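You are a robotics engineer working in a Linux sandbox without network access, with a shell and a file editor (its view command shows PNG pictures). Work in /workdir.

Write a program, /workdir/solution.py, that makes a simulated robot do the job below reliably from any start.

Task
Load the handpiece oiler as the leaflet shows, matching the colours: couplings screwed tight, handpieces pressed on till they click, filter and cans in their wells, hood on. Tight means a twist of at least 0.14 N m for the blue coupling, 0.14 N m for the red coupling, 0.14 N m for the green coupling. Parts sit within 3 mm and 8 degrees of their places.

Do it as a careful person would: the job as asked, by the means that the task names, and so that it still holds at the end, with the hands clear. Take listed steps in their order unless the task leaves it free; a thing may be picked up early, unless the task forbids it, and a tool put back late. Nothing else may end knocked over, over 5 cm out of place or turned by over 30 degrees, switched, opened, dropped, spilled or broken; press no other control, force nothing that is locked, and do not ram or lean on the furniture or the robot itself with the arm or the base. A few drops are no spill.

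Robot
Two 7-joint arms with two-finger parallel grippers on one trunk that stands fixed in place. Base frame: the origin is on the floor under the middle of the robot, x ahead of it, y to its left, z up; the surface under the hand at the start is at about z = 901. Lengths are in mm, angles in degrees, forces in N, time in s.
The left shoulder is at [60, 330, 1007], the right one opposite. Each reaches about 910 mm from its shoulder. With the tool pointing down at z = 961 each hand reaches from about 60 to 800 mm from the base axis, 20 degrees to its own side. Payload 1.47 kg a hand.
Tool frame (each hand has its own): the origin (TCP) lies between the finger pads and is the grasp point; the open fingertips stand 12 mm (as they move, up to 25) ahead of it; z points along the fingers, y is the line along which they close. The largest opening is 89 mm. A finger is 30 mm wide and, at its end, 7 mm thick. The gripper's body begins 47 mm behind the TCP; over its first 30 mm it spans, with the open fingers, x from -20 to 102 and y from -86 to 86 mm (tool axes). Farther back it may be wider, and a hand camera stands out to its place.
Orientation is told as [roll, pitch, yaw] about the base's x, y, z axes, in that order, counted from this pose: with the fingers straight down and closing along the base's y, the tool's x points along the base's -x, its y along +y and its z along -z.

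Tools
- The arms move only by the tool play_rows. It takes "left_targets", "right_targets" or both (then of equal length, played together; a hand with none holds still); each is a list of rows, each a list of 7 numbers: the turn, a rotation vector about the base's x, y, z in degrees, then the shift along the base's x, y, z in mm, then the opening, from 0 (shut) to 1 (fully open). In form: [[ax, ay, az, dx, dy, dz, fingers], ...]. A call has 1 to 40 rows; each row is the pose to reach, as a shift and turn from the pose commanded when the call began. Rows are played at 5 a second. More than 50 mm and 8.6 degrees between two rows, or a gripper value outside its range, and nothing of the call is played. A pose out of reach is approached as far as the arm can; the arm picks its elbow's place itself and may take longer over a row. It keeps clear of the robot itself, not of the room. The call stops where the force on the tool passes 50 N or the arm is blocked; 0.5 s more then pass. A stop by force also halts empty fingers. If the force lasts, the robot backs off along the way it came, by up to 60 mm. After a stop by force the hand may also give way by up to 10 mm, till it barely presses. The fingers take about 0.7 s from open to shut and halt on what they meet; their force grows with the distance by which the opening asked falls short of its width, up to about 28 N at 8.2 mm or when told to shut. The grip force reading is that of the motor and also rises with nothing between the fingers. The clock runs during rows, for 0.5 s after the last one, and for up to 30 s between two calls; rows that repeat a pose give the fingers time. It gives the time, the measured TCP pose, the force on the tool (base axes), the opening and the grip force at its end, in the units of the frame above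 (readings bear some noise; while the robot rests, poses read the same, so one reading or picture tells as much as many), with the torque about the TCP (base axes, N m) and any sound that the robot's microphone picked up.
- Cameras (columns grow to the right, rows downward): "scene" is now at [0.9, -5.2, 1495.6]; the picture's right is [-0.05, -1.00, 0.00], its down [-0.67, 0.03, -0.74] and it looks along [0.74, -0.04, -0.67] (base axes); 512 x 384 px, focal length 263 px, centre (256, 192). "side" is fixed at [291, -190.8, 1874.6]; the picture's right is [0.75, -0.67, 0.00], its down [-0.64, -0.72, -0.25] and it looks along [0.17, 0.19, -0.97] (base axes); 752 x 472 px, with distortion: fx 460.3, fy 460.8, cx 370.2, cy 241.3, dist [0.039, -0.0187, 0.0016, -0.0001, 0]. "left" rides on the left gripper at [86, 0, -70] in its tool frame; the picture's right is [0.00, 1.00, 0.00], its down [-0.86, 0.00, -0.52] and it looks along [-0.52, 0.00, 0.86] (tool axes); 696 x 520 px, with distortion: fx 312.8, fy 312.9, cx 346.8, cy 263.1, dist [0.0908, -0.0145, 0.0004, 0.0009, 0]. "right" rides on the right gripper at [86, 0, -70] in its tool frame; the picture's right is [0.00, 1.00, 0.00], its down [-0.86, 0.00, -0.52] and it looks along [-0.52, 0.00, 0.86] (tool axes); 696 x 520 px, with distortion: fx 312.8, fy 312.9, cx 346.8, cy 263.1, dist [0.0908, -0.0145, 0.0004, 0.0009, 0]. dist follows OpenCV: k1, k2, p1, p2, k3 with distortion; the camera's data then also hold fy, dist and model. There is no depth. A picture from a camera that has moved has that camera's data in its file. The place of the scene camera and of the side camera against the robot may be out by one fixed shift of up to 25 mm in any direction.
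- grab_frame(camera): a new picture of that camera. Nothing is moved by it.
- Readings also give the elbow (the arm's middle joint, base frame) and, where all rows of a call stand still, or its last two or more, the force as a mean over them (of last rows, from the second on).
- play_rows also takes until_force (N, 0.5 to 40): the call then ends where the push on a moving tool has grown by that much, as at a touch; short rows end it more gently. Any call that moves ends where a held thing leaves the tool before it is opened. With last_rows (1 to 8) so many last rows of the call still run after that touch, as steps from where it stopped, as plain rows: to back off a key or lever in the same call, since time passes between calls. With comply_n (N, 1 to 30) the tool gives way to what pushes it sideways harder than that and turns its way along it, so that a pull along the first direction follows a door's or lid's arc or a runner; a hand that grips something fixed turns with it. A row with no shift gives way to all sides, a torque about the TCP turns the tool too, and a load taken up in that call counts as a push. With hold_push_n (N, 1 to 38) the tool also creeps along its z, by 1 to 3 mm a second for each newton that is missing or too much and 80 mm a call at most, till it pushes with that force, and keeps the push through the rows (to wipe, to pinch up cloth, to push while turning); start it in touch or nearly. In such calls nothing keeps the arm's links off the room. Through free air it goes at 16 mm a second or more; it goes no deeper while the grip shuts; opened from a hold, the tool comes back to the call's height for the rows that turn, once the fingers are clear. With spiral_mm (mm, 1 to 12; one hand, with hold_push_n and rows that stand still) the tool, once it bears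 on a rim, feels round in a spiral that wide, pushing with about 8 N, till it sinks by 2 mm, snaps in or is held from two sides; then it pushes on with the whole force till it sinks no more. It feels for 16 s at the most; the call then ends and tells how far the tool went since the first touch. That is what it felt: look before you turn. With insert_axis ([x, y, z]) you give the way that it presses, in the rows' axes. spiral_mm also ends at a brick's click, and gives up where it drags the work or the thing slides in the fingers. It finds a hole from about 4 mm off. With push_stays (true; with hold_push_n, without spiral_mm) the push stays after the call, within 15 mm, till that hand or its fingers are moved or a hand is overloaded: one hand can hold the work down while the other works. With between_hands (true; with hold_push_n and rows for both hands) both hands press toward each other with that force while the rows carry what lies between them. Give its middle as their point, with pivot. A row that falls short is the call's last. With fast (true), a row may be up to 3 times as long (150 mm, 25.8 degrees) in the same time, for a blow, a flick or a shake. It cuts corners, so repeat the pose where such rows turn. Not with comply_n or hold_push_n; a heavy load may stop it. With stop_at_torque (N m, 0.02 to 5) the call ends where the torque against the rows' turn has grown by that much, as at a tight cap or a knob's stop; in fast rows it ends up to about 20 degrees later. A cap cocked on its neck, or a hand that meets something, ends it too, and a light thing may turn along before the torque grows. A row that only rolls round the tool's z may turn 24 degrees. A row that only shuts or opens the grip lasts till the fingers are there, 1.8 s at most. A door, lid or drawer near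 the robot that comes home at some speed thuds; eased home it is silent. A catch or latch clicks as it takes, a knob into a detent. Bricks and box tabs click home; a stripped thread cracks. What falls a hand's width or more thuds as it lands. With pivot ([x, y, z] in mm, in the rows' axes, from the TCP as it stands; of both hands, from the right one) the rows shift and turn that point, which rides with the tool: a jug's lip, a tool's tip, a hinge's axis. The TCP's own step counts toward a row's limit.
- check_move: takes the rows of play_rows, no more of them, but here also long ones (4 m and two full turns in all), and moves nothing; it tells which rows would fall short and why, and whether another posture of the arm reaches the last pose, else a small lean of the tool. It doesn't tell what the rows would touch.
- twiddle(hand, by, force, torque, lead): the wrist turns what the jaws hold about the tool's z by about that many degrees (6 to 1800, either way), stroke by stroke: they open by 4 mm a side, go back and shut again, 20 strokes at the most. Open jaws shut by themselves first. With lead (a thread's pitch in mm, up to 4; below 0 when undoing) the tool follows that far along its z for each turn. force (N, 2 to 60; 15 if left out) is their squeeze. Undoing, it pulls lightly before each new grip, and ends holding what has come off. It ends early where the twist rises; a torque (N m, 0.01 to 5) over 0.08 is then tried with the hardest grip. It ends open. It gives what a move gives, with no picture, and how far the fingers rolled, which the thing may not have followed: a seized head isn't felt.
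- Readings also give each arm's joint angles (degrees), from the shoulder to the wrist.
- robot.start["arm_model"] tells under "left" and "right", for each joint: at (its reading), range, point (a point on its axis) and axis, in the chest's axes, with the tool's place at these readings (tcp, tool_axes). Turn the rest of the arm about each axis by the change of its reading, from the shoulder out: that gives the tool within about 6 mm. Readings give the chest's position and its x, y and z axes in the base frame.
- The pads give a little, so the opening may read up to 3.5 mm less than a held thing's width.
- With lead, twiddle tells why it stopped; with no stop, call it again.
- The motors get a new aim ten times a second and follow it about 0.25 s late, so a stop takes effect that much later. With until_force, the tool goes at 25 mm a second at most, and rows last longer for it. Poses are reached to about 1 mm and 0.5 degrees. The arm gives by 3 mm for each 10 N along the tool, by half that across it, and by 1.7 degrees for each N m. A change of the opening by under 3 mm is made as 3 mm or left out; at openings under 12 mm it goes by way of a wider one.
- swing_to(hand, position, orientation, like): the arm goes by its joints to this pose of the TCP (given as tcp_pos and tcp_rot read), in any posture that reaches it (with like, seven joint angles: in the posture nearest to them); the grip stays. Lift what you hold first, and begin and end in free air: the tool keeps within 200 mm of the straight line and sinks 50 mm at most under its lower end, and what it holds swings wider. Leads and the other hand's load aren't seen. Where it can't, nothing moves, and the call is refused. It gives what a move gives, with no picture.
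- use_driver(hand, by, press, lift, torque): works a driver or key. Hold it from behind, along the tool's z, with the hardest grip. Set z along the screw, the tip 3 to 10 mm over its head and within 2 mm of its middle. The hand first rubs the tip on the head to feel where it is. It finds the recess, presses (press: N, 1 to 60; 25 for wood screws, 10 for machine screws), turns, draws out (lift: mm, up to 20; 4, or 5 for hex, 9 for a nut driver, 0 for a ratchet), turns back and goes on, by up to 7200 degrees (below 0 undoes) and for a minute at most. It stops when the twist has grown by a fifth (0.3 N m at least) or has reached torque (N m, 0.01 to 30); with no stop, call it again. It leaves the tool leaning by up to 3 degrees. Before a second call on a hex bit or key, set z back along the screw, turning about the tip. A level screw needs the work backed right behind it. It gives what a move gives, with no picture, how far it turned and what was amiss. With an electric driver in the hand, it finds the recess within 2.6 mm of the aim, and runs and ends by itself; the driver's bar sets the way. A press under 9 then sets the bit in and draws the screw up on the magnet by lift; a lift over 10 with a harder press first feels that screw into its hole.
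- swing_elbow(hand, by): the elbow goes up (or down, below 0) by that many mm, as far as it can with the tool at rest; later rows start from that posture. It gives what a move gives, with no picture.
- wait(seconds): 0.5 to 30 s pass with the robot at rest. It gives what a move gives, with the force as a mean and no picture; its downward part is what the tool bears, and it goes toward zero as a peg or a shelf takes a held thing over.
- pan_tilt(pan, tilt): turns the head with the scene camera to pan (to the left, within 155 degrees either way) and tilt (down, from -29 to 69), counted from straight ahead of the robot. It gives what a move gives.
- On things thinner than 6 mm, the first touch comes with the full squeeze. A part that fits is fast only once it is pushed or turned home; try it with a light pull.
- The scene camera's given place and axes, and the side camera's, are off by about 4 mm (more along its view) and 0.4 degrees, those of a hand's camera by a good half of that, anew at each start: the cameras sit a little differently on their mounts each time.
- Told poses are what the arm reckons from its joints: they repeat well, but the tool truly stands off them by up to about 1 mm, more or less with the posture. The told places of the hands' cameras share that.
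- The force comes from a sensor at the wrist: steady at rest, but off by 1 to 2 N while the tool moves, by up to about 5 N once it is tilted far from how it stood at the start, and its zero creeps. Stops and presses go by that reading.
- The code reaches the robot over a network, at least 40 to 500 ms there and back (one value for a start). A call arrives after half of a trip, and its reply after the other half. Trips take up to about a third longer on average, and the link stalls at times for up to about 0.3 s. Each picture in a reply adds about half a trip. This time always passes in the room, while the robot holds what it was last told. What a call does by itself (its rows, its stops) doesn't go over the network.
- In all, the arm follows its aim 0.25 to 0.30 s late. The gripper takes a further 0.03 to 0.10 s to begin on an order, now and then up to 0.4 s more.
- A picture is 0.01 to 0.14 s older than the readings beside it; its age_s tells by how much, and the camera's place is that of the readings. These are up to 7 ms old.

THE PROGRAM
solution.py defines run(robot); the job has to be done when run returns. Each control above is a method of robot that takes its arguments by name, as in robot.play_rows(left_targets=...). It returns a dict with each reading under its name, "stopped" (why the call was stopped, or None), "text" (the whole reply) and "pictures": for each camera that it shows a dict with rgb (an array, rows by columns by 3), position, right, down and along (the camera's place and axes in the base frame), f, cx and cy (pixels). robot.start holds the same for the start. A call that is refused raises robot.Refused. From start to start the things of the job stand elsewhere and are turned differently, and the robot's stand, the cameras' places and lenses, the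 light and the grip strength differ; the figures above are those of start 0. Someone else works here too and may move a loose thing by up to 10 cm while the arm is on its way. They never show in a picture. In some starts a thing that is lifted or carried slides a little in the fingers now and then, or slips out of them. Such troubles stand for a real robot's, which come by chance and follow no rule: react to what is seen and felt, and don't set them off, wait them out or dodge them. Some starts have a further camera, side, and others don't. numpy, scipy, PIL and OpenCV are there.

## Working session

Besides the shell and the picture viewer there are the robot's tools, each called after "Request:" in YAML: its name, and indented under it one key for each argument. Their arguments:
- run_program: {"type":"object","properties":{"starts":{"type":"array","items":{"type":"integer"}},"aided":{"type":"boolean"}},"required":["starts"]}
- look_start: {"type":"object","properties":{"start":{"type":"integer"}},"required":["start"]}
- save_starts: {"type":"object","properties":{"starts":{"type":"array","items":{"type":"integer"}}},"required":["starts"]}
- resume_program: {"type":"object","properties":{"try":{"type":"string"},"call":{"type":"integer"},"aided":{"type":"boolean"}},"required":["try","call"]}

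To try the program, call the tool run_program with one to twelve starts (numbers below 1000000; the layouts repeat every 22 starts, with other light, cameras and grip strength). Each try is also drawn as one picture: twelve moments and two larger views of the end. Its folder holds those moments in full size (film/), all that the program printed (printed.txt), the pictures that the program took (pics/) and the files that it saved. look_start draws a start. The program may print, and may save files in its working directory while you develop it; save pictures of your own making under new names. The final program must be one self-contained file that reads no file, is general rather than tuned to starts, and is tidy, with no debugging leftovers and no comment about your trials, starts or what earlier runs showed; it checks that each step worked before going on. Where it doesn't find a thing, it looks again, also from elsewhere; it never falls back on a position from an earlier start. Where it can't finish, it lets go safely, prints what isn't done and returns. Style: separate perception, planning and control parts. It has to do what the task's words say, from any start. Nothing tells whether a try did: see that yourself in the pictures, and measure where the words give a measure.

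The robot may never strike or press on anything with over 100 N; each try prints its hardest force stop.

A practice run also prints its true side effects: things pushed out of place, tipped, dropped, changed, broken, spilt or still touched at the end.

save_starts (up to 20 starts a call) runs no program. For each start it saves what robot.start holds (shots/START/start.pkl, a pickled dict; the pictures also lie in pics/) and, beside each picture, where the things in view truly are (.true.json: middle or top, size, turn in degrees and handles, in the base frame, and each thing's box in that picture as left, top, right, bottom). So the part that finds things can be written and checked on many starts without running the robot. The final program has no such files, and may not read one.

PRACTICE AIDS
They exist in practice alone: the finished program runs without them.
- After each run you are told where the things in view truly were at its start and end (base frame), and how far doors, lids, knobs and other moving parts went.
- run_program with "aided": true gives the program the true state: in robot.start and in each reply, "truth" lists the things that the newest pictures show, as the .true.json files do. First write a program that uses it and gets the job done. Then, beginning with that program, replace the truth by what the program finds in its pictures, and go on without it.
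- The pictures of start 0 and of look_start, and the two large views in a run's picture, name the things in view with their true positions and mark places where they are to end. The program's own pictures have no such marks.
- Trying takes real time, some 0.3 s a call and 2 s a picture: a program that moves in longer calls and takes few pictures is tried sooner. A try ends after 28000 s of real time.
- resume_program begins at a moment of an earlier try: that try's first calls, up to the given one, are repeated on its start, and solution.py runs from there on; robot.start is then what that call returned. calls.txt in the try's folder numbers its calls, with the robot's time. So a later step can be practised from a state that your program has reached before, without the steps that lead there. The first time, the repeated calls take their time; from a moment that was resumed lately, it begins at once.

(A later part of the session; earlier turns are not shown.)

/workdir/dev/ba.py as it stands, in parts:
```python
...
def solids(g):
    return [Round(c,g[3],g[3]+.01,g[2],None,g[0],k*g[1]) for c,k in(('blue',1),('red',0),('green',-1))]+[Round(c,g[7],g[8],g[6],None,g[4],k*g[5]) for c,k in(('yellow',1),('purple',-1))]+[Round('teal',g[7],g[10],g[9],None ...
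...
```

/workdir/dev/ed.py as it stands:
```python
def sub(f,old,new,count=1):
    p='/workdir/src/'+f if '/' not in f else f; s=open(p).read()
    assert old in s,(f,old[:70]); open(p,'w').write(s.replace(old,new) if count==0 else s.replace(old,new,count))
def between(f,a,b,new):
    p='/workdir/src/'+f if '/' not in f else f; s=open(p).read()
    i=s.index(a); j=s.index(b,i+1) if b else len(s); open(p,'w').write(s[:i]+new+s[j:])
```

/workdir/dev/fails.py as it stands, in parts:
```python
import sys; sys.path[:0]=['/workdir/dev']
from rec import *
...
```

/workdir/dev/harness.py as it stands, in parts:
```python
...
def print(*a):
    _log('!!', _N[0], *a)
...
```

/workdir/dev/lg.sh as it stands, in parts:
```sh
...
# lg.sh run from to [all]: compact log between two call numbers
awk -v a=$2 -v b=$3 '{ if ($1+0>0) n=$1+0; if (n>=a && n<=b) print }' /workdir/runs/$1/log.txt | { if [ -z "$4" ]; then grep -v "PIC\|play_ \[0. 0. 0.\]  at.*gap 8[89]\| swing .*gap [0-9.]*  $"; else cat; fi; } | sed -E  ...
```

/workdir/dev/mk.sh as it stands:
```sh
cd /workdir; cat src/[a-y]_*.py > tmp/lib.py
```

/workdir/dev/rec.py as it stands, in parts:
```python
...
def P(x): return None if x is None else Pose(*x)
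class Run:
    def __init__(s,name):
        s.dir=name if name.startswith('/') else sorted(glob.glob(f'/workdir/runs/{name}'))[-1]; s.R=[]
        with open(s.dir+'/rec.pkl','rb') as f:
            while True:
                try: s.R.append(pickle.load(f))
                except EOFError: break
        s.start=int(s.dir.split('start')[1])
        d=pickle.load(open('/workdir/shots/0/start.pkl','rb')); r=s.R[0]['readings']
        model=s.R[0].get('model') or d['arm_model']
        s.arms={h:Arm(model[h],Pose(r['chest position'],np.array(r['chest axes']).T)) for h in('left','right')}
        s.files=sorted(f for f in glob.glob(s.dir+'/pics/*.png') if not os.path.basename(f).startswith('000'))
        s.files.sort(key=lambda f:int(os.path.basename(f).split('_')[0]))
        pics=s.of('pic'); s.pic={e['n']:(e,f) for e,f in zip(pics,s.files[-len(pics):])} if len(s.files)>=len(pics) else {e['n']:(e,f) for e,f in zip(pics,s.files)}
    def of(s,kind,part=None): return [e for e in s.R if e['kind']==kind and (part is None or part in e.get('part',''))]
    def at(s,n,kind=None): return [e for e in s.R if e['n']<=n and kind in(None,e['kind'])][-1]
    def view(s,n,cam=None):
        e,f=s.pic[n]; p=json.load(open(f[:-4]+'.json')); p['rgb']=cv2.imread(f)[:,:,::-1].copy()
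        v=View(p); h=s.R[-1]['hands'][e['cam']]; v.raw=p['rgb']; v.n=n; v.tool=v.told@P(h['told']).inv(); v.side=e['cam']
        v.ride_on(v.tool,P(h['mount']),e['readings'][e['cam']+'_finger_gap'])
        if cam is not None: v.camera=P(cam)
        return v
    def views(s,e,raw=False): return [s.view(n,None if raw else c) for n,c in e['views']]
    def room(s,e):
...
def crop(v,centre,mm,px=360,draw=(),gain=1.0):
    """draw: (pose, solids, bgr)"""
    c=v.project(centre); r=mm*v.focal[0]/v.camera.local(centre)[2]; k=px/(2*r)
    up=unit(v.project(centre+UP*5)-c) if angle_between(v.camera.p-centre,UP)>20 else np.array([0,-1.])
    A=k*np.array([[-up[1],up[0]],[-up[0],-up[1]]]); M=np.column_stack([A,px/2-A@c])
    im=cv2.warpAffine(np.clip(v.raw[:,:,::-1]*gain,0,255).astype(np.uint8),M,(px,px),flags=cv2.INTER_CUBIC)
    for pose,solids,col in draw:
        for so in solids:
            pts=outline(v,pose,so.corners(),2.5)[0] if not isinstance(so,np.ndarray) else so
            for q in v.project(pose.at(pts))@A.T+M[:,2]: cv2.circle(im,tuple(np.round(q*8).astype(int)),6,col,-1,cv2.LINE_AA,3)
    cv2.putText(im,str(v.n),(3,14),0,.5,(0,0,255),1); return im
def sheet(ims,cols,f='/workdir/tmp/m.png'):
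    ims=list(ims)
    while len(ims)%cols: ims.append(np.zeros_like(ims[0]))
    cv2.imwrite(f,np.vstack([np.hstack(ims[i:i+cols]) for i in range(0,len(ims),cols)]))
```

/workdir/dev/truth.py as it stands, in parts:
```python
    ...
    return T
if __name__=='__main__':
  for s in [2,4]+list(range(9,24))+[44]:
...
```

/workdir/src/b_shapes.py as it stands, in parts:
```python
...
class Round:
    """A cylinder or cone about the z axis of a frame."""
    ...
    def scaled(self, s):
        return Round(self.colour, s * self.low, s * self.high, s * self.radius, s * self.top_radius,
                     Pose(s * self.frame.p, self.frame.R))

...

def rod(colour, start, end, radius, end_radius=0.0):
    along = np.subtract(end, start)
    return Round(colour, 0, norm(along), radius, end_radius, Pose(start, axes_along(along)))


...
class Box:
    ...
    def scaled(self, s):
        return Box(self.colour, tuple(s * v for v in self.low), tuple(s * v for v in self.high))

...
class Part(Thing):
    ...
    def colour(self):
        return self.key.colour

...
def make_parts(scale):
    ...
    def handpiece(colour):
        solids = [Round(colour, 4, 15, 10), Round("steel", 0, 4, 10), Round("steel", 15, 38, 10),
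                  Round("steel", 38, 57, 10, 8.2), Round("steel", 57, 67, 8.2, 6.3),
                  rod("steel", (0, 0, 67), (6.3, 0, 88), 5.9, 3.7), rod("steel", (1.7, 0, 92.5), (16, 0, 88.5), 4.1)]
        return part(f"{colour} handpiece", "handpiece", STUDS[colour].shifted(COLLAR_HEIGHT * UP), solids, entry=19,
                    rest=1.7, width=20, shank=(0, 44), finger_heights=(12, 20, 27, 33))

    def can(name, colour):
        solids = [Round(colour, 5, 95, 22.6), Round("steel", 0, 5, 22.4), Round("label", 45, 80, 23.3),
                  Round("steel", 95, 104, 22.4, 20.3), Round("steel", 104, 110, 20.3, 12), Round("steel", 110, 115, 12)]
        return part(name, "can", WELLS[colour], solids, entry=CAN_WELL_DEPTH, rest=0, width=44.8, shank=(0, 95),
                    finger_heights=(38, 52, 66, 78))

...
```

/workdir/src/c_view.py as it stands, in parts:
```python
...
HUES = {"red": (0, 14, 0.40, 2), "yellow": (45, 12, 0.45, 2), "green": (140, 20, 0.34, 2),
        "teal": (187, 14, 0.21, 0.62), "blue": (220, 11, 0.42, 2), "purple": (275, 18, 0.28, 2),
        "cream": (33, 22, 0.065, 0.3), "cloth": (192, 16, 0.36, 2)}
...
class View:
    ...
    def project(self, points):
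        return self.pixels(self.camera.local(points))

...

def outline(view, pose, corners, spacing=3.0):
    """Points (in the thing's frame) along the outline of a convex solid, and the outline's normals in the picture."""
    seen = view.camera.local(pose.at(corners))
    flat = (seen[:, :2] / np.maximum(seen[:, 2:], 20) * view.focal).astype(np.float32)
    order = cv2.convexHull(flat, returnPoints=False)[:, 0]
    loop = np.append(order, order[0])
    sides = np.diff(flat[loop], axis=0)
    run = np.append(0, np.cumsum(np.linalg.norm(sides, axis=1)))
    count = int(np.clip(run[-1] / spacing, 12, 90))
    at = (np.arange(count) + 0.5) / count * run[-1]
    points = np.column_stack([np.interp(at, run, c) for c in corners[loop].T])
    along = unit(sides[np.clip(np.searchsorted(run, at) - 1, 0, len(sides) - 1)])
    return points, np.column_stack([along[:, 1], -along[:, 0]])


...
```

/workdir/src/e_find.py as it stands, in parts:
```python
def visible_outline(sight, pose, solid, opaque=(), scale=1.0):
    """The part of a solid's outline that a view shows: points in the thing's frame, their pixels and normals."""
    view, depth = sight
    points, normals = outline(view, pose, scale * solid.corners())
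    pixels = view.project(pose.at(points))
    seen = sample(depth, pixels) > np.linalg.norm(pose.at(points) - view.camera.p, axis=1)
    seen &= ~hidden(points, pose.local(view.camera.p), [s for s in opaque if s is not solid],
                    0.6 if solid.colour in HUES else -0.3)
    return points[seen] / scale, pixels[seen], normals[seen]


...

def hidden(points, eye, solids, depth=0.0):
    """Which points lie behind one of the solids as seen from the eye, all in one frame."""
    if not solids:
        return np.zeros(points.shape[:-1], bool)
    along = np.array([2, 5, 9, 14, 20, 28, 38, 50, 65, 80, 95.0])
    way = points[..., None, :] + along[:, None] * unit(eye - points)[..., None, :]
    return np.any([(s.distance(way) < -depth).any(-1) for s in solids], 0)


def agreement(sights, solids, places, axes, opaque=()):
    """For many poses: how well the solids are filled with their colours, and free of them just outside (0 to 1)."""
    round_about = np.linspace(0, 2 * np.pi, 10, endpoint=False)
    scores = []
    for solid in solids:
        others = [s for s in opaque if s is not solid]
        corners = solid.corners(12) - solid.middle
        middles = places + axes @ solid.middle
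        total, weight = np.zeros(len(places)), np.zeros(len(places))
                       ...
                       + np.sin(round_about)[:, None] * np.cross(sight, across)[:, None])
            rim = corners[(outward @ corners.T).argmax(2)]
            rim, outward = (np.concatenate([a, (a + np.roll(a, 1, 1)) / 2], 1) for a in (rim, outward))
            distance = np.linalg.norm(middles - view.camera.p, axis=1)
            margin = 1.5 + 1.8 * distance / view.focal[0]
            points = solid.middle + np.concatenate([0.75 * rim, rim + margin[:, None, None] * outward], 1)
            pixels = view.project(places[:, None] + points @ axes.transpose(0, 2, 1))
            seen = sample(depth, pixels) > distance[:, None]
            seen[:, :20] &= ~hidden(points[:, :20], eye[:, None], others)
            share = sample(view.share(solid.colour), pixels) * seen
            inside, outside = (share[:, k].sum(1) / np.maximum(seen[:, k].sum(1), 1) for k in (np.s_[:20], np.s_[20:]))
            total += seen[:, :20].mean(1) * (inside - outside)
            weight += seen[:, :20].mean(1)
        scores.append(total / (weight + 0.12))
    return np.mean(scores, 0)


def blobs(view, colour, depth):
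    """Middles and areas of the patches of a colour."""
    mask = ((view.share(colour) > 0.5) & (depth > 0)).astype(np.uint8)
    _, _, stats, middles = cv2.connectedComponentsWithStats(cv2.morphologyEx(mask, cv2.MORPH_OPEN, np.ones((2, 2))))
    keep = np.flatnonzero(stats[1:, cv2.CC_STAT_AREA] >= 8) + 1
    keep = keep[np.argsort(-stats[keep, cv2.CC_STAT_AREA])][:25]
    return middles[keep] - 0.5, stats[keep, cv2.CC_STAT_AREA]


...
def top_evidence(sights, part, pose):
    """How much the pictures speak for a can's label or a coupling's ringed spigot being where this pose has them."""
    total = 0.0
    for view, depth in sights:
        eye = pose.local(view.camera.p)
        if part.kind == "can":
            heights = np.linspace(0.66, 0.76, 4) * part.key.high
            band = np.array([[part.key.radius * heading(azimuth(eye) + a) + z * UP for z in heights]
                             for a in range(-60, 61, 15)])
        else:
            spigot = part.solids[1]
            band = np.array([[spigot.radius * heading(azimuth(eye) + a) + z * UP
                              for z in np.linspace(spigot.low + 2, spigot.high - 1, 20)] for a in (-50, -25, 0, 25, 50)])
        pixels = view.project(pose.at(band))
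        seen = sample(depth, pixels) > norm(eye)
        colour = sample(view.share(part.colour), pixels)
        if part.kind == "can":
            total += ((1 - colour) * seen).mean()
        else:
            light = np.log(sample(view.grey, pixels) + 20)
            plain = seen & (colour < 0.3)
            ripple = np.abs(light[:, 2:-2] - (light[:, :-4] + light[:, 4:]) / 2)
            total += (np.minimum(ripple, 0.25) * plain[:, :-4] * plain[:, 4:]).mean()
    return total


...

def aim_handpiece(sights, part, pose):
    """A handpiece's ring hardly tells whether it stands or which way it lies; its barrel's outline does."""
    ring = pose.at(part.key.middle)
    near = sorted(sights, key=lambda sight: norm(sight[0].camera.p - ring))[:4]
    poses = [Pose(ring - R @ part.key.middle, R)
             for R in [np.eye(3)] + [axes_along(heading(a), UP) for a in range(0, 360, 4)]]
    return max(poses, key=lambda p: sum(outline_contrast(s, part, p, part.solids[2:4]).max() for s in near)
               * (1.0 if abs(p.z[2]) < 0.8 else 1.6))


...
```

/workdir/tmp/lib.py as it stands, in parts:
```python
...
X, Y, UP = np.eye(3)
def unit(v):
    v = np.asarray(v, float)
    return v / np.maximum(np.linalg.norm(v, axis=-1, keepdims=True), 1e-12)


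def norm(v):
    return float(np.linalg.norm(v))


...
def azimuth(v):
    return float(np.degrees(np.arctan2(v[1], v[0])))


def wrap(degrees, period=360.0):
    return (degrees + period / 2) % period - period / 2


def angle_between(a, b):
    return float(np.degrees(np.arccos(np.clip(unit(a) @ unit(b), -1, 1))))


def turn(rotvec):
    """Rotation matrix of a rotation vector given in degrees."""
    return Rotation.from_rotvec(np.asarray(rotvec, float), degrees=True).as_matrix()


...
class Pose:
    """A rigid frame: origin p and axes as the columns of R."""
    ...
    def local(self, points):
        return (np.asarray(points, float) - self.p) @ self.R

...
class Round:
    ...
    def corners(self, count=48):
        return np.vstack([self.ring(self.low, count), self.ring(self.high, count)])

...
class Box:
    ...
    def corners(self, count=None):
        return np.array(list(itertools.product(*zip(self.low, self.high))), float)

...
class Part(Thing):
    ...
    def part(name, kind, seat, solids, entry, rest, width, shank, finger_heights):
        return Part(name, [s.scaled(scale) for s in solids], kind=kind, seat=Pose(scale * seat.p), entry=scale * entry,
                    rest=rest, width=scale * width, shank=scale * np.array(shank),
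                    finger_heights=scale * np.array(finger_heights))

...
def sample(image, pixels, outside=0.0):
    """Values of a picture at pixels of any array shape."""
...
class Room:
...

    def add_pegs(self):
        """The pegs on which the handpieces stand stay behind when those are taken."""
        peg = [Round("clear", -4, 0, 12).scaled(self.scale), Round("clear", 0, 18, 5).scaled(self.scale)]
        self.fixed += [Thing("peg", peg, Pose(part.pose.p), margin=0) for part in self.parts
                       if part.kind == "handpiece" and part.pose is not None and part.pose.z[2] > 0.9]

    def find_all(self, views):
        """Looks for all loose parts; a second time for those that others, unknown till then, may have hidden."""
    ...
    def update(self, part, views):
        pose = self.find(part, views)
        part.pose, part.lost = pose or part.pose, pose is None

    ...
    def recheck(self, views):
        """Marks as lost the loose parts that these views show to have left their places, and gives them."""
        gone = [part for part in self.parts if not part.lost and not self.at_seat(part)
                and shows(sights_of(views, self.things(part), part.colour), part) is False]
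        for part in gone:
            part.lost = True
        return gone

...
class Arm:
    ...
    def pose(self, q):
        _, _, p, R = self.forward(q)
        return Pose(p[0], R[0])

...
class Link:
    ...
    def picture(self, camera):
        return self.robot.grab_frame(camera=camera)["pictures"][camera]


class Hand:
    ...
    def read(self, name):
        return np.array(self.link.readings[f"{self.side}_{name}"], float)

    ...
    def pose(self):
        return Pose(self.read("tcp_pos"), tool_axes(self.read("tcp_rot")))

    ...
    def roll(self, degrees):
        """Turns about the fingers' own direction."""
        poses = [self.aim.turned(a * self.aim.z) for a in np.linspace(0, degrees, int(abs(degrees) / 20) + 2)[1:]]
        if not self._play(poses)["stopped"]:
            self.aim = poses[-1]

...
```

View /workdir/tmp/m.png

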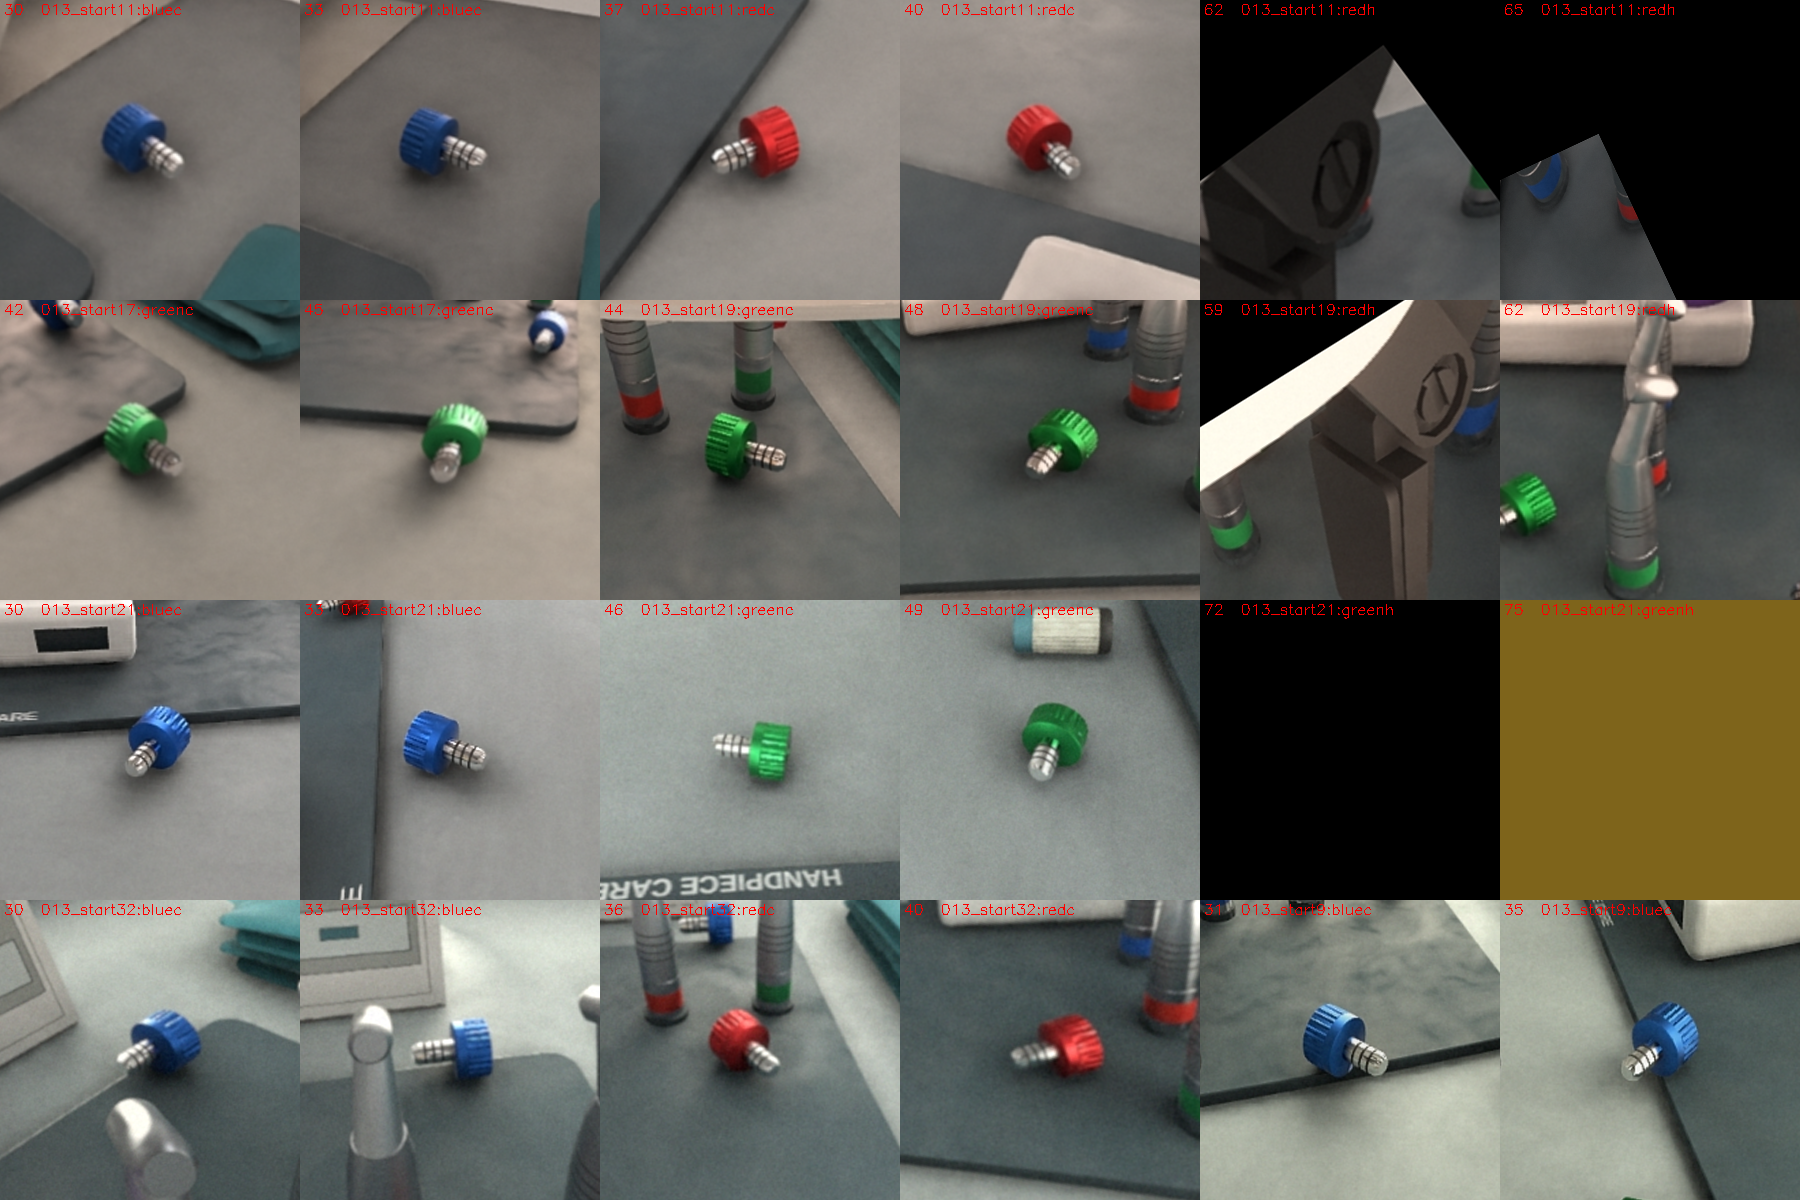

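```bash
cd /workdir && cat > dev/t_perc.py <<'E'
import os; os.environ['OMP_NUM_THREADS']='1'
import sys; sys.path[:0]=['/workdir/dev']
from rec import *
from multiprocessing import Pool
cv2.setNumThreads(1)
S=[]
fp=lib.find_part
def spy(*a,**k):
    r=fp(*a,**k); S.append(r[1]); return r
lib.find_part=spy
def err(part,t):
    if part.lost: return None
    l=np.vstack([s.corners(24) for s in part.solids]); d=part.pose.at((l.min(0)+l.max(0))/2)-t['centre']
    tilt=angle_between(part.pose.z,UP)-t['tilt']; yaw=0
    if part.kind in('handpiece','hood') and t['tilt']<30: yaw=wrap(azimuth(part.pose.x)-t['yaw']-90,360 if part.kind=='handpiece' else 180)
    return d,tilt,yaw
def one(d):
    r=Run(d); F=r.of('find'); e=F[0]; room=r.room(e); views=r.views(e,True); out=[]; st=[]
    sure={}
    f0=room.find
    def f(part,v):
        S.clear(); x=f0(part,v); sure[part.name]=S[-1] if x else max(S); return x
    room.find=f
    room.find_all(views)
    def rep(tag,p,t,lim):
        x=err(p,t); s=sure[p.name]
        st.append((tag,p.kind,s,*( (norm(x[0][:2]),x[0][2],x[1],x[2]) if x else (np.nan,)*4)))
        if not x: out.append('%s %s LOST %.2f'%(tag,p.name,s))
        elif norm(x[0])>lim or abs(x[1])>6 or abs(x[2])>lim+2 or s<0.5: out.append('%s %s %s t%.0f y%.0f s%.2f'%(tag,p.name,*x,s))
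    for p in room.parts:
        if p.name in e['truth']: rep('S',p,e['truth'][p.name],5)
    if hasattr(room,'add_pegs'): room.add_pegs()
    if '013' in d or 'look' in open(d+'/log.txt').read(300):
      for e2 in F:
        if e2['n']==e['n']: continue
        p=room.P[e2['part']]; t=e2['truth'][p.name]; old=e2['parts'][p.name][0]
        if old is None or norm(old[0][:2]-t['centre'][:2])>70: continue
        v=r.views(e2,True)
        g=room.recheck(v)
        for x in g: x.lost=False; out.append('recheck %s @%d'%(x.name,e2['n']))
        room.update(p,v); rep('C%d'%e2['n'],p,t,2.5)
    return os.path.basename(d),out,st
if __name__=='__main__':
    D=[d for a in sys.argv[1:] for d in sorted(glob.glob('/workdir/runs/'+a))]; A=[]
    with Pool(2) as pool:
        for n,out,st in pool.imap(one,D): print(n,'; '.join(out)); A+=st
    for tag in 'SC':
        for k in('coupling','handpiece','filter','can','hood'):
            a=np.array([s[2:] for s in A if s[0][0]==tag and s[1]==k])
            if len(a): print(tag,k,len(a),'lost',np.isnan(a[:,1]).sum(),'sure',np.round(np.percentile(a[:,0],[5,50])*100),'xy',np.nanpercentile(a[:,1],[50,90]),'z',np.nanpercentile(a[:,2],[10,50,90]),'yaw',np.nanpercentile(np.abs(a[:,4]),[50,90]))
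E
python3 - <<'E'
import sys; sys.path[:0]=['/workdir/dev']
from ed import *
sub('e_find.py','''            seen[:, :20] &= ~hidden(points[:, :20], eye[:, None], others)
            share = sample(view.share(solid.colour), pixels) * seen
            inside, outside = (share[:, k].sum(1) / np.maximum(seen[:, k].sum(1), 1) for k in (np.s_[:20], np.s_[20:]))
            total += seen[:, :20].mean(1) * (inside - outside)
            weight += seen[:, :20].mean(1)
''','''            inside = seen & (np.arange(40) < 20) & ~hidden(points, eye[:, None], others)
            outside = seen & (np.arange(40) >= 20)
            covered = seen & ~outside & hidden(points, eye[:, None], others, 1.5)
            share = sample(view.share(solid.colour), pixels)
            filled, *spilled = ((share * k).sum(1) / np.maximum(k.sum(1), least)
                                for k, least in ((inside, 1), (outside, 1), (covered, 6)))
            total += inside.sum(1) / 20 * (filled - np.maximum(*spilled))
            weight += inside.sum(1) / 20
''')
E
sh dev/mk.sh; time python3 dev/t_perc.py '013*' '012*'
```

```text
013_start11 S blue handpiece [ 1.8  0.2 -5.1] t0 y-7 s0.64; S red handpiece [ 3.4 -1.7 -5.1] t0 y5 s0.62; C33 blue coupling [ 1.9  2.2 -1.4] t0 y0 s0.91; C72 green handpiece [-3.1  3.  -5.1] t0 y-1 s0.44
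013_start17 S cleaner can [-0.2 -0.  -2.3] t0 y0 s0.46; C59 red handpiece [-3.  -0.  -4.9] t0 y-14 s0.41
013_start19 S blue coupling [12.4 -5.7  3.7] t-0 y0 s0.50; S red coupling LOST 0.29; S green coupling LOST 0.22; S blue handpiece [-194.8   60.4   -4.4] t0 y-58 s0.48; S red handpiece [ 60.7 -73.1 -44.2] t90 y-8 s0.58; S green handpiece [-51.1  39.8  -4.4] t0 y165 s0.52; C33 blue coupling [ 10.7 -20.5   6.9] t0 y0 s0.49; recheck cleaner can @40; C48 green coupling LOST 0.38; C68 green handpiece [19.2 49.   1.3] t90 y39 s0.42; recheck green handpiece @80; C95 splash hood [-0.5  0.4 -5.2] t0 y-1 s0.74
013_start2 S blue coupling [-12.6  -1.6  -0.4] t-0 y0 s0.55; S green coupling LOST 0.32; S blue handpiece [-157.1  106.2   -4.3] t0 y-44 s0.49; S red handpiece [ 60.9 -82.2  -1.4] t0 y-8 s0.55; S green handpiece [98.5 17.1 -4.3] t0 y-101 s0.65; S mist filter LOST 0.18; S cleaner can [-0.9 -1.2 -1.3] t0 y0 s0.38; C35 blue coupling LOST 0.33; recheck splash hood @43; C49 green coupling LOST 0.17; C55 blue handpiece LOST 0.37; C61 red handpiece [-0.1  1.8 -4.3] t0 y8 s0.60; recheck red coupling @77; recheck red coupling @85; recheck green handpiece @85
013_start21 S blue coupling LOST 0.28; S red coupling [-7.  -6.3 14.6] t-90 y0 s0.57; S blue handpiece [-202.1   19.4   -1.6] t0 y126 s0.58; S red handpiece [-142.9  -78.1    0.3] t0 y-162 s0.56; S green handpiece [-266.7  261.5   -5.1] t0 y-97 s0.54; C33 blue coupling LOST 0.26; C40 red coupling LOST 0.23; C49 green coupling LOST 0.19
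013_start23 S blue coupling [ 0.2  0.6 -1.1] t8 y0 s0.39; S red coupling LOST 0.30; S blue handpiece [-236.5 -128.8   -3.9] t0 y77 s0.67; S red handpiece [ 86.4 -41.5  -3.9] t0 y-93 s0.54; S green handpiece [-169.    89.6  -38.7] t90 y-77 s0.54; C33 blue coupling [-8.  -0.9  6.9] t-0 y0 s0.40; C40 red coupling LOST 0.23; recheck blue coupling @48; C48 green coupling [ 2.4 14.4 -0.1] t0 y0 s0.74
013_start3 S red coupling LOST 0.27; S green coupling LOST 0.26; S red handpiece [-204.2  257.4   -5. ] t0 y-50 s0.51; S green handpiece [-195.5  180.6   -5. ] t0 y-92 s0.49; C44 red coupling [2.6 4.2 3.9] t0 y0 s0.39; C54 green coupling LOST 0.31
013_start32 S blue coupling LOST 0.27; S green coupling [11.9 -9.1  3.1] t0 y0 s0.45; S blue handpiece [ 95.9 -85.1  -4.5] t0 y81 s0.52; S red handpiece [-37.8 -44.1   0.5] t0 y-18 s0.52; S green handpiece [-241.2  293.7   -4.5] t0 y43 s0.60; C33 blue coupling LOST 0.09; C40 red coupling [ 8.   1.1 -1.6] t0 y0 s0.55; C48 green coupling [8.2 3.2 8.4] t-90 y0 s0.42; C64 red handpiece [-50.1 -45.6 -12.2] t0 y98 s0.47
013_start4 S blue coupling [ 3.3  2.7 15.9] t-0 y0 s0.42; S blue handpiece [-127.9  -97.4   -3.8] t0 y-87 s0.58; C33 blue coupling [ 0.6 -2.1 -4.2] t-0 y0 s0.54; C57 red handpiece LOST 0.15
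013_start6 S blue coupling [-3.9 10.8 16.9] t-90 y0 s0.43; S red coupling LOST 0.26; S blue handpiece [-153.8 -118.2   -4.9] t0 y20 s0.43; S red handpiece [ 32.  -75.1  -4.9] t0 y-15 s0.40; C34 blue coupling LOST 0.27; C42 red coupling LOST 0.21; C70 green handpiece [-2.1  1.7 -7.4] t0 y-6 s0.44
013_start7 S blue coupling LOST 0.32; S blue handpiece [-145.5 -134.6   -4. ] t0 y7 s0.48; C33 blue coupling LOST 0.38; recheck red handpiece @91
013_start9 S green handpiece [-197.9   36.    -5.9] t0 y62 s0.53; C51 green coupling [3.6 3.8 6.3] t0 y0 s0.44; C76 green handpiece [ 0.9 -1.7 -2.1] t0 y-8 s0.73; C91 cleaner can [ 0.6 -1.2 -2.4] t0 y0 s0.59
012_start0 
012_start13 S blue coupling LOST 0.28; S red coupling LOST 0.27; S blue handpiece [-142.4   27.5   -3.7] t0 y32 s0.45; S red handpiece [-184.2  -37.    -3.7] t0 y-170 s0.60; S green handpiece [-106.7   -4.2  -11.4] t0 y154 s0.47
012_start14 S blue coupling LOST 0.31; S red coupling [-0.7 -0.3 14. ] t0 y0 s0.68; S green coupling [-2.7  0.1 -0.5] t-16 y0 s0.87; S blue handpiece [  21.3 -102.1   -5.8] t0 y-163 s0.45; S red handpiece [-115.1  -10.4   -1.5] t0 y-160 s0.64; S green handpiece [-178.9   86.6  -13.5] t0 y-131 s0.51
012_start2 S blue coupling [-8.1 -1.8 -0.8] t-0 y0 s0.53; S red coupling LOST 0.28; S green coupling LOST 0.28; S blue handpiece [-155.2  107.4   -4.6] t0 y-7 s0.47; S red handpiece [ 57.7 -83.5  -4.6] t0 y-14 s0.55; S green handpiece [94.4 20.8 -4.6] t0 y142 s0.61; S mist filter LOST 0.18; S cleaner can [-0.1 -1.3 -1.7] t0 y0 s0.39
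012_start3 S green coupling LOST 0.32; S red handpiece [-209.5  258.6   -4.8] t0 y-145 s0.56; S green handpiece [-194.1  182.6   -4.8] t0 y-96 s0.51
012_start5 S blue coupling LOST 0.24; S blue handpiece [-206.1  -67.9   -7.4] t0 y42 s0.61
S coupling 54 lost 17 sure [26. 73.] xy [ 1.2 10.2] z [-1.4 -0.5  7.8] yaw [0. 0.]
S handpiece 54 lost 0 sure [45. 58.] xy [100.7 266.4] z [-5.9 -3.9 -0.6] yaw [ 19.  151.3]
S filter 18 lost 2 sure [18. 82.] xy [0.9 2. ] z [-1.6 -0.8  0.1] yaw [0. 0.]
S can 36 lost 0 sure [44. 63.] xy [1.  1.8] z [-2.3 -1.3  0.2] yaw [0. 0.]
S hood 18 lost 0 sure [62. 81.] xy [0.9 1.5] z [-1.8 -1.1 -0.4] yaw [0.4 1.4]
C coupling 36 lost 12 sure [19. 54.] xy [1.8 8.6] z [-1.5 -0.6  6.7] yaw [0. 0.]
C handpiece 10 lost 2 sure [25. 44.] xy [ 2.8 57.1] z [-8.8 -4.6  0.7] yaw [ 8.  56.7]
C filter 12 lost 0 sure [67. 83.] xy [0.7 1.3] z [-1.4 -0.8  0.3] yaw [0. 0.]
C can 24 lost 0 sure [52. 63.] xy [0.8 1.4] z [-2.  -1.2  0.7] yaw [0. 0.]
C hood 12 lost 0 sure [73. 83.] xy [0.6 1.6] z [-1.9 -1.2 -0.3] yaw [0.6 0.6]
real	2m12.583s
user	4m8.789s
sys	0m3.715s
```

```bash
cd /workdir && cat > tmp/a.py <<'E'
import sys; sys.path[:0]=['/workdir/dev']
from rec import *
ims=[]
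for run,name in(('013_start11','green handpiece'),('013_start17','red handpiece'),('013_start6','green handpiece'),('013_start4','green handpiece')):
    r=Run(run); e=r.of('find',name)[-1]; room=r.room(e); p=room.P[name]; t=e['truth'][name]
    print(t,room.oiler.pose.p,room.scale,e['truth']['handpiece oiler'])
    l=np.vstack([s.corners(24) for s in p.solids]); mid=(l.min(0)+l.max(0))/2
    R=turn((t['yaw']+90)*UP); pose=Pose(np.array(t['centre'])-R@mid,R); print(pose.p, p.height)
    for v in r.views(e,True): ims.append(crop(v,pose.at([0,0,25]),42,440,[(pose,p.solids[:3],(0,255,255))]))
sheet(ims,4)
E
python3 tmp/a.py
```

```text
{'name': 'green-ringed handpiece', 'centre': [700.0, -332.0, 956.0], 'size': [21.0, 28.0, 102.0], 'yaw': -57.0, 'tilt': 0, 'foot_top_z': [905.0, 1007.0], 'n': 72} [627.9 -77.6 899.7] 1.0603321485029278 {'name': 'handpiece oiler', 'centre': [628.0, -78.0, 934.0], 'size': [216.0, 186.0, 66.0], 'yaw': -82.0, 'tilt': 0, 'foot_top_z': [901.0, 967.0], 'n': 72}
[ 696.8 -334.1  904.9] 102.26738066541836
{'name': 'red-ringed handpiece', 'centre': [623.0, -198.0, 960.0], 'size': [20.0, 27.0, 96.0], 'yaw': -93.0, 'tilt': 0, 'foot_top_z': [912.0, 1008.0], 'n': 59} [598.9   7.7 906.8] 1.0021886537128253 {'name': 'handpiece oiler', 'centre': [599.0, 8.0, 939.0], 'size': [204.0, 176.0, 62.0], 'yaw': -93.0, 'tilt': 0, 'foot_top_z': [908.0, 970.0], 'n': 59}
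[ 619.4 -197.8  911.7] 96.65953134828453
{'name': 'green-ringed handpiece', 'centre': [604.0, -272.0, 969.0], 'size': [21.0, 28.0, 99.0], 'yaw': -72.0, 'tilt': 0, 'foot_top_z': [919.0, 1018.0], 'n': 70} [599.6   1.3 914.6] 1.0277064039168922 {'name': 'handpiece oiler', 'centre': [599.0, 2.0, 948.0], 'size': [210.0, 181.0, 64.0], 'yaw': -97.0, 'tilt': 0, 'foot_top_z': [916.0, 979.0], 'n': 70}
[ 600.5 -273.1  919.4] 99.12067852516573
{'name': 'green-ringed handpiece', 'centre': [684.0, -351.0, 956.0], 'size': [19.0, 26.0, 93.0], 'yaw': -67.0, 'tilt': 0, 'foot_top_z': [909.0, 1002.0], 'n': 63} [659.6 -83.6 905.4] 0.9705169767133918 {'name': 'handpiece oiler', 'centre': [660.0, -84.0, 935.0], 'size': [198.0, 171.0, 60.0], 'yaw': -92.0, 'tilt': 0, 'foot_top_z': [905.0, 965.0], 'n': 63}
[ 680.8 -352.3  909.2] 93.60484753756887
```

View /workdir/tmp/m.png

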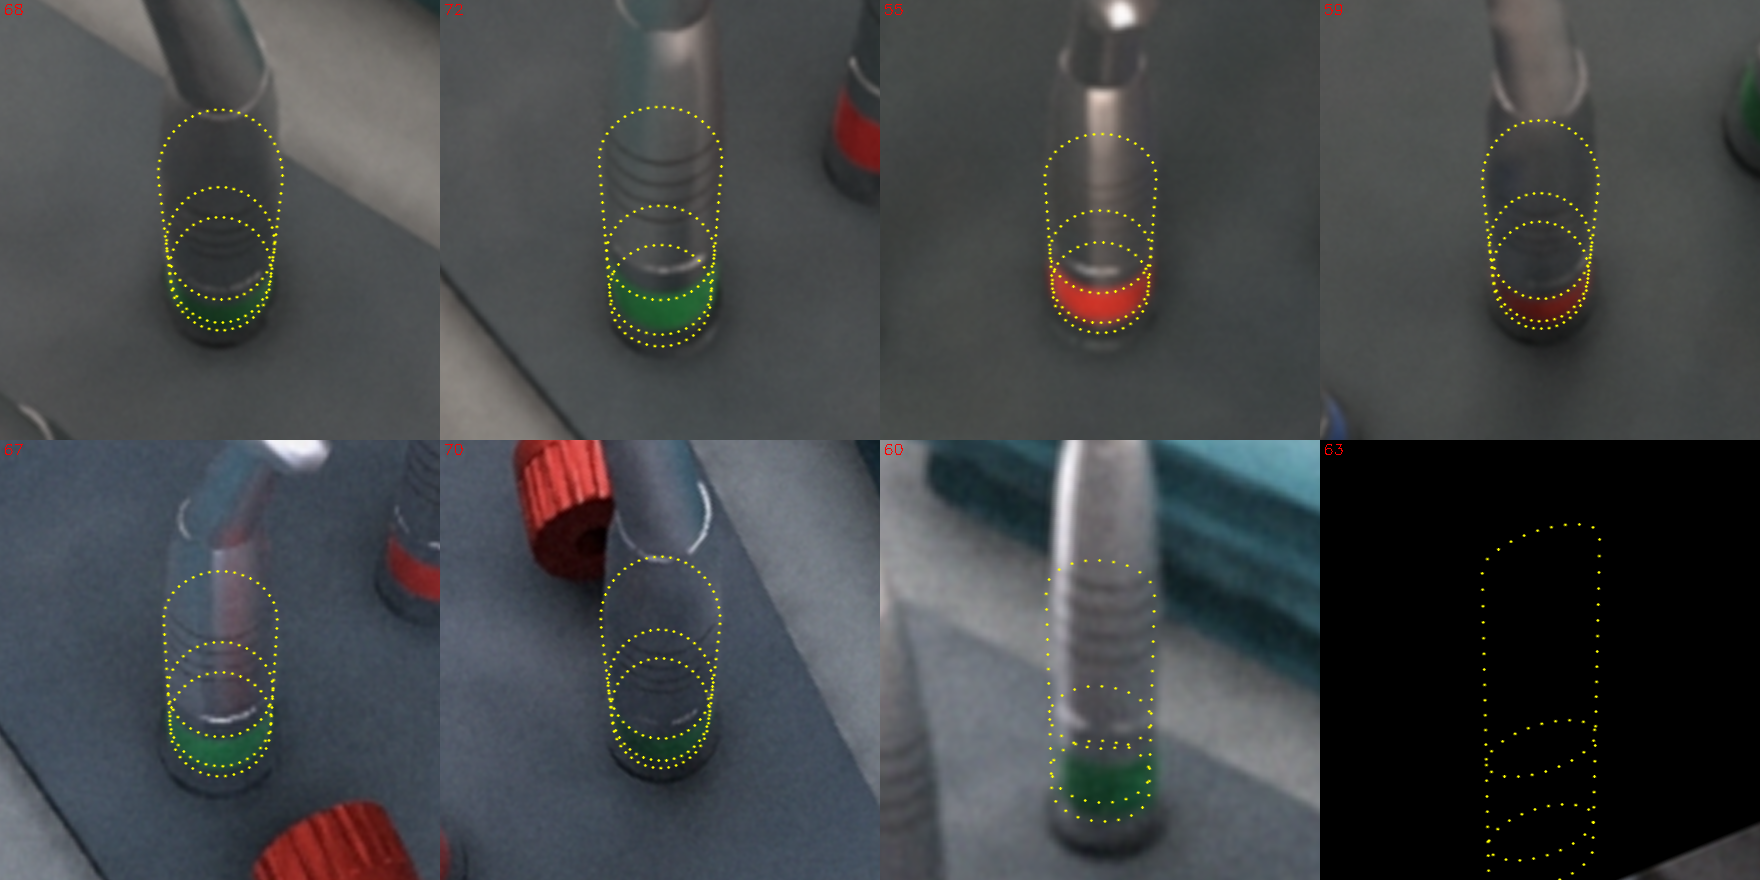

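```bash
cd /workdir && python3 - <<'E'
import sys; sys.path[:0]=['/workdir/dev']
from ed import *
sub('b_shapes.py','''        return Round(self.colour, s * self.low, s * self.high, s * self.radius, s * self.top_radius,
                     Pose(s * self.frame.p, self.frame.R))''','''        return type(self)(self.colour, s * self.low, s * self.high, s * self.radius, s * self.top_radius,
                          Pose(s * self.frame.p, self.frame.R))''')
sub('b_shapes.py','''def rod(''','''class Band(Round):
    """A cylinder about a thing's own axis whose ends are covered, so that only its side shows its colour."""


def rod(''')
sub('b_shapes.py','solids = [Round(colour, 4, 15, 10),','solids = [Band(colour, 4, 15, 10),')
sub('b_shapes.py','''        solids = [Round(colour, 5, 95, 22.6), Round("steel", 0, 5, 22.4), Round("label", 45, 80, 23.3),
                  Round("steel", 95, 104, 22.4, 20.3), Round("steel", 104, 110, 20.3, 12), Round("steel", 110, 115, 12)]''',
'''        solids = [Band(colour, 5, 45, 22.6), Band(colour, 80, 95, 22.6), Round("white", 45, 80, 22.6),
                  Round("steel", 0, 5, 22.4), Round("steel", 95, 104, 22.4, 20.3), Round("steel", 104, 110, 20.3, 12),
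                  Round("steel", 110, 115, 12)]''')
between('c_view.py','def outline(','    sides = np.diff','''def outline(view, pose, solid, spacing=3.0):
    """Points (in the thing's frame) round what shows of a solid, and their outward normals in the picture."""
    corners = solid.corners()
    if isinstance(solid, Band):
        front = front_arcs(solid, pose.local([view.camera.p]), np.linspace(-1, 1, 24))[0]
        corners = np.vstack([front + solid.high * UP, front[::-1] + solid.low * UP])
    seen = view.camera.local(pose.at(corners))
    flat = (seen[:, :2] / np.maximum(seen[:, 2:], 20) * view.focal).astype(np.float32)
    order = np.arange(len(flat)) if isinstance(solid, Band) else cv2.convexHull(flat, returnPoints=False)[:, 0]
    loop = np.append(order, order[0])
''')
sub('c_view.py','def outline(','''def front_arcs(band, eyes, shares):
    """For each eye: points at z = 0 on the side of a band that faces it, at shares (-1 to 1) of the way to its flanks."""
    half = np.arccos(np.minimum(band.radius / np.hypot(eyes[:, 0], eyes[:, 1]), 0.999))
    angles = np.arctan2(eyes[:, 1], eyes[:, 0])[:, None] + np.outer(half, shares)
    return band.radius * np.dstack([np.cos(angles), np.sin(angles), 0 * angles])


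def outline(''')
sub('e_find.py','outline(view, pose, scale * solid.corners())','outline(view, pose, solid.scaled(scale))')
between('e_find.py','def agreement(','def blobs(','''def probes(solid, eyes, margins):
    """For each eye: 20 points that should show a solid's colour, and then 20 that lie a margin outside of it."""
    sights = unit(eyes - solid.middle)
    across = unit(np.cross(sights, UP + 1e-3 * X))[:, None]
    margins = margins[:, None, None]
    if isinstance(solid, Band):
        front = front_arcs(solid, eyes, np.linspace(-0.6, 0.6, 10)) + solid.middle
        half = (solid.high - solid.low) / 2 * UP
        beyond = half + margins * UP / np.maximum(np.hypot(sights[:, 0], sights[:, 1]), 0.3)[:, None, None]
        flanks = [solid.middle + a * half / 2 + b * (solid.radius + margins) * across for a in (-1, 1) for b in (-1, 1)]
        return np.concatenate([front - 0.4 * half, front + 0.4 * half, front[:, 1:9] - beyond, front[:, 1:9] + beyond,
                               *flanks], 1)
    round_about = np.linspace(0, 2 * np.pi, 10, endpoint=False)[:, None]
    outward = np.cos(round_about) * across + np.sin(round_about) * np.cross(sights[:, None], across)
    corners = solid.corners(12) - solid.middle
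    rim = corners[(outward @ corners.T).argmax(2)]
    rim, outward = (np.concatenate([a, (a + np.roll(a, 1, 1)) / 2], 1) for a in (rim, outward))
    return solid.middle + np.concatenate([0.75 * rim, rim + margins * outward], 1)


def agreement(sights, solids, places, axes, opaque=()):
    """For many poses: how well the solids are filled with their colours, and free of them just outside (0 to 1)."""
    scores = []
    for solid in solids:
        middles = places + axes @ solid.middle
        total, weight = np.zeros(len(places)), np.zeros(len(places))
        for view, depth in sights:
            pixels = view.project(middles)
            if not ((pixels > -30) & (pixels < view.size + 30)).all(1).any():
                continue
            eyes = np.einsum("nij,ni->nj", axes, view.camera.p - places)
            distances = np.linalg.norm(middles - view.camera.p, axis=1)
            points = probes(solid, eyes, 1.5 + 1.8 * distances / view.focal[0])
            pixels = view.project(places[:, None] + points @ axes.transpose(0, 2, 1))
            seen = sample(depth, pixels) > distances[:, None]
            seen[:, :20] &= ~hidden(points[:, :20], eyes[:, None], screens(solid, opaque))
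            share = sample(view.share(solid.colour), pixels) * seen
            inside, outside = (share[:, k].sum(1) / np.maximum(seen[:, k].sum(1), 1) for k in (np.s_[:20], np.s_[20:]))
            shown = seen[:, :20].mean(1) * (1 - unit(eyes - solid.middle)[:, 2] ** 2 * isinstance(solid, Band))
            total += shown * (inside - outside)
            weight += shown
        scores.append(total / (weight + 0.1))
    return np.mean(scores, 0)


''')
sub('e_find.py','''    seen &= ~hidden(points, pose.local(view.camera.p), [s for s in opaque if s is not solid],
                    0.6 if solid.colour in HUES else -0.3)''','''    seen &= ~hidden(points, pose.local(view.camera.p), screens(solid, opaque), 0.6 if solid.colour in HUES else -0.3)''')
sub('e_find.py','def hidden(','''def screens(solid, solids):
    """Those of a thing's solids that may hide some of this one."""
    return [] if isinstance(solid, Band) else [s for s in solids if s is not solid]


def hidden(''')
sub('/workdir/dev/rec.py','outline(v,pose,so.corners(),2.5)','outline(v,pose,so,2.5)')
E
sh dev/mk.sh; cat > tmp/a.py <<'E'
import sys; sys.path[:0]=['/workdir/dev']
from rec import *
ims=[]
for run,name in(('013_start11','oil can'),('013_start17','cleaner can'),('013_start6','cleaner can'),('013_start4','oil can')):
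    r=Run(run); e=r.of('find',name)[-1]; room=r.room(r.R[-1]); p=room.P[name]; t=e['truth'][name]
    pose=p.pose
    for v in r.views(e,True):
        ims.append(crop(v,pose.at([0,0,55]),75,440,[(pose,p.solids[:2],(0,255,0))]))
        pts,n=outline(v,pose,p.solids[0]); px=v.project(pose.at(pts)); print(np.mean(((px-px.mean(0))*n).sum(1)),end=' ')
sheet(ims,4)
E
python3 tmp/a.py
```

```text
10.018703578171852 20.029072825396366 9.546422283723095 19.402162976666116 9.93048014004089 19.54040281901746 18.490367468179887 8.810383062209421 
```

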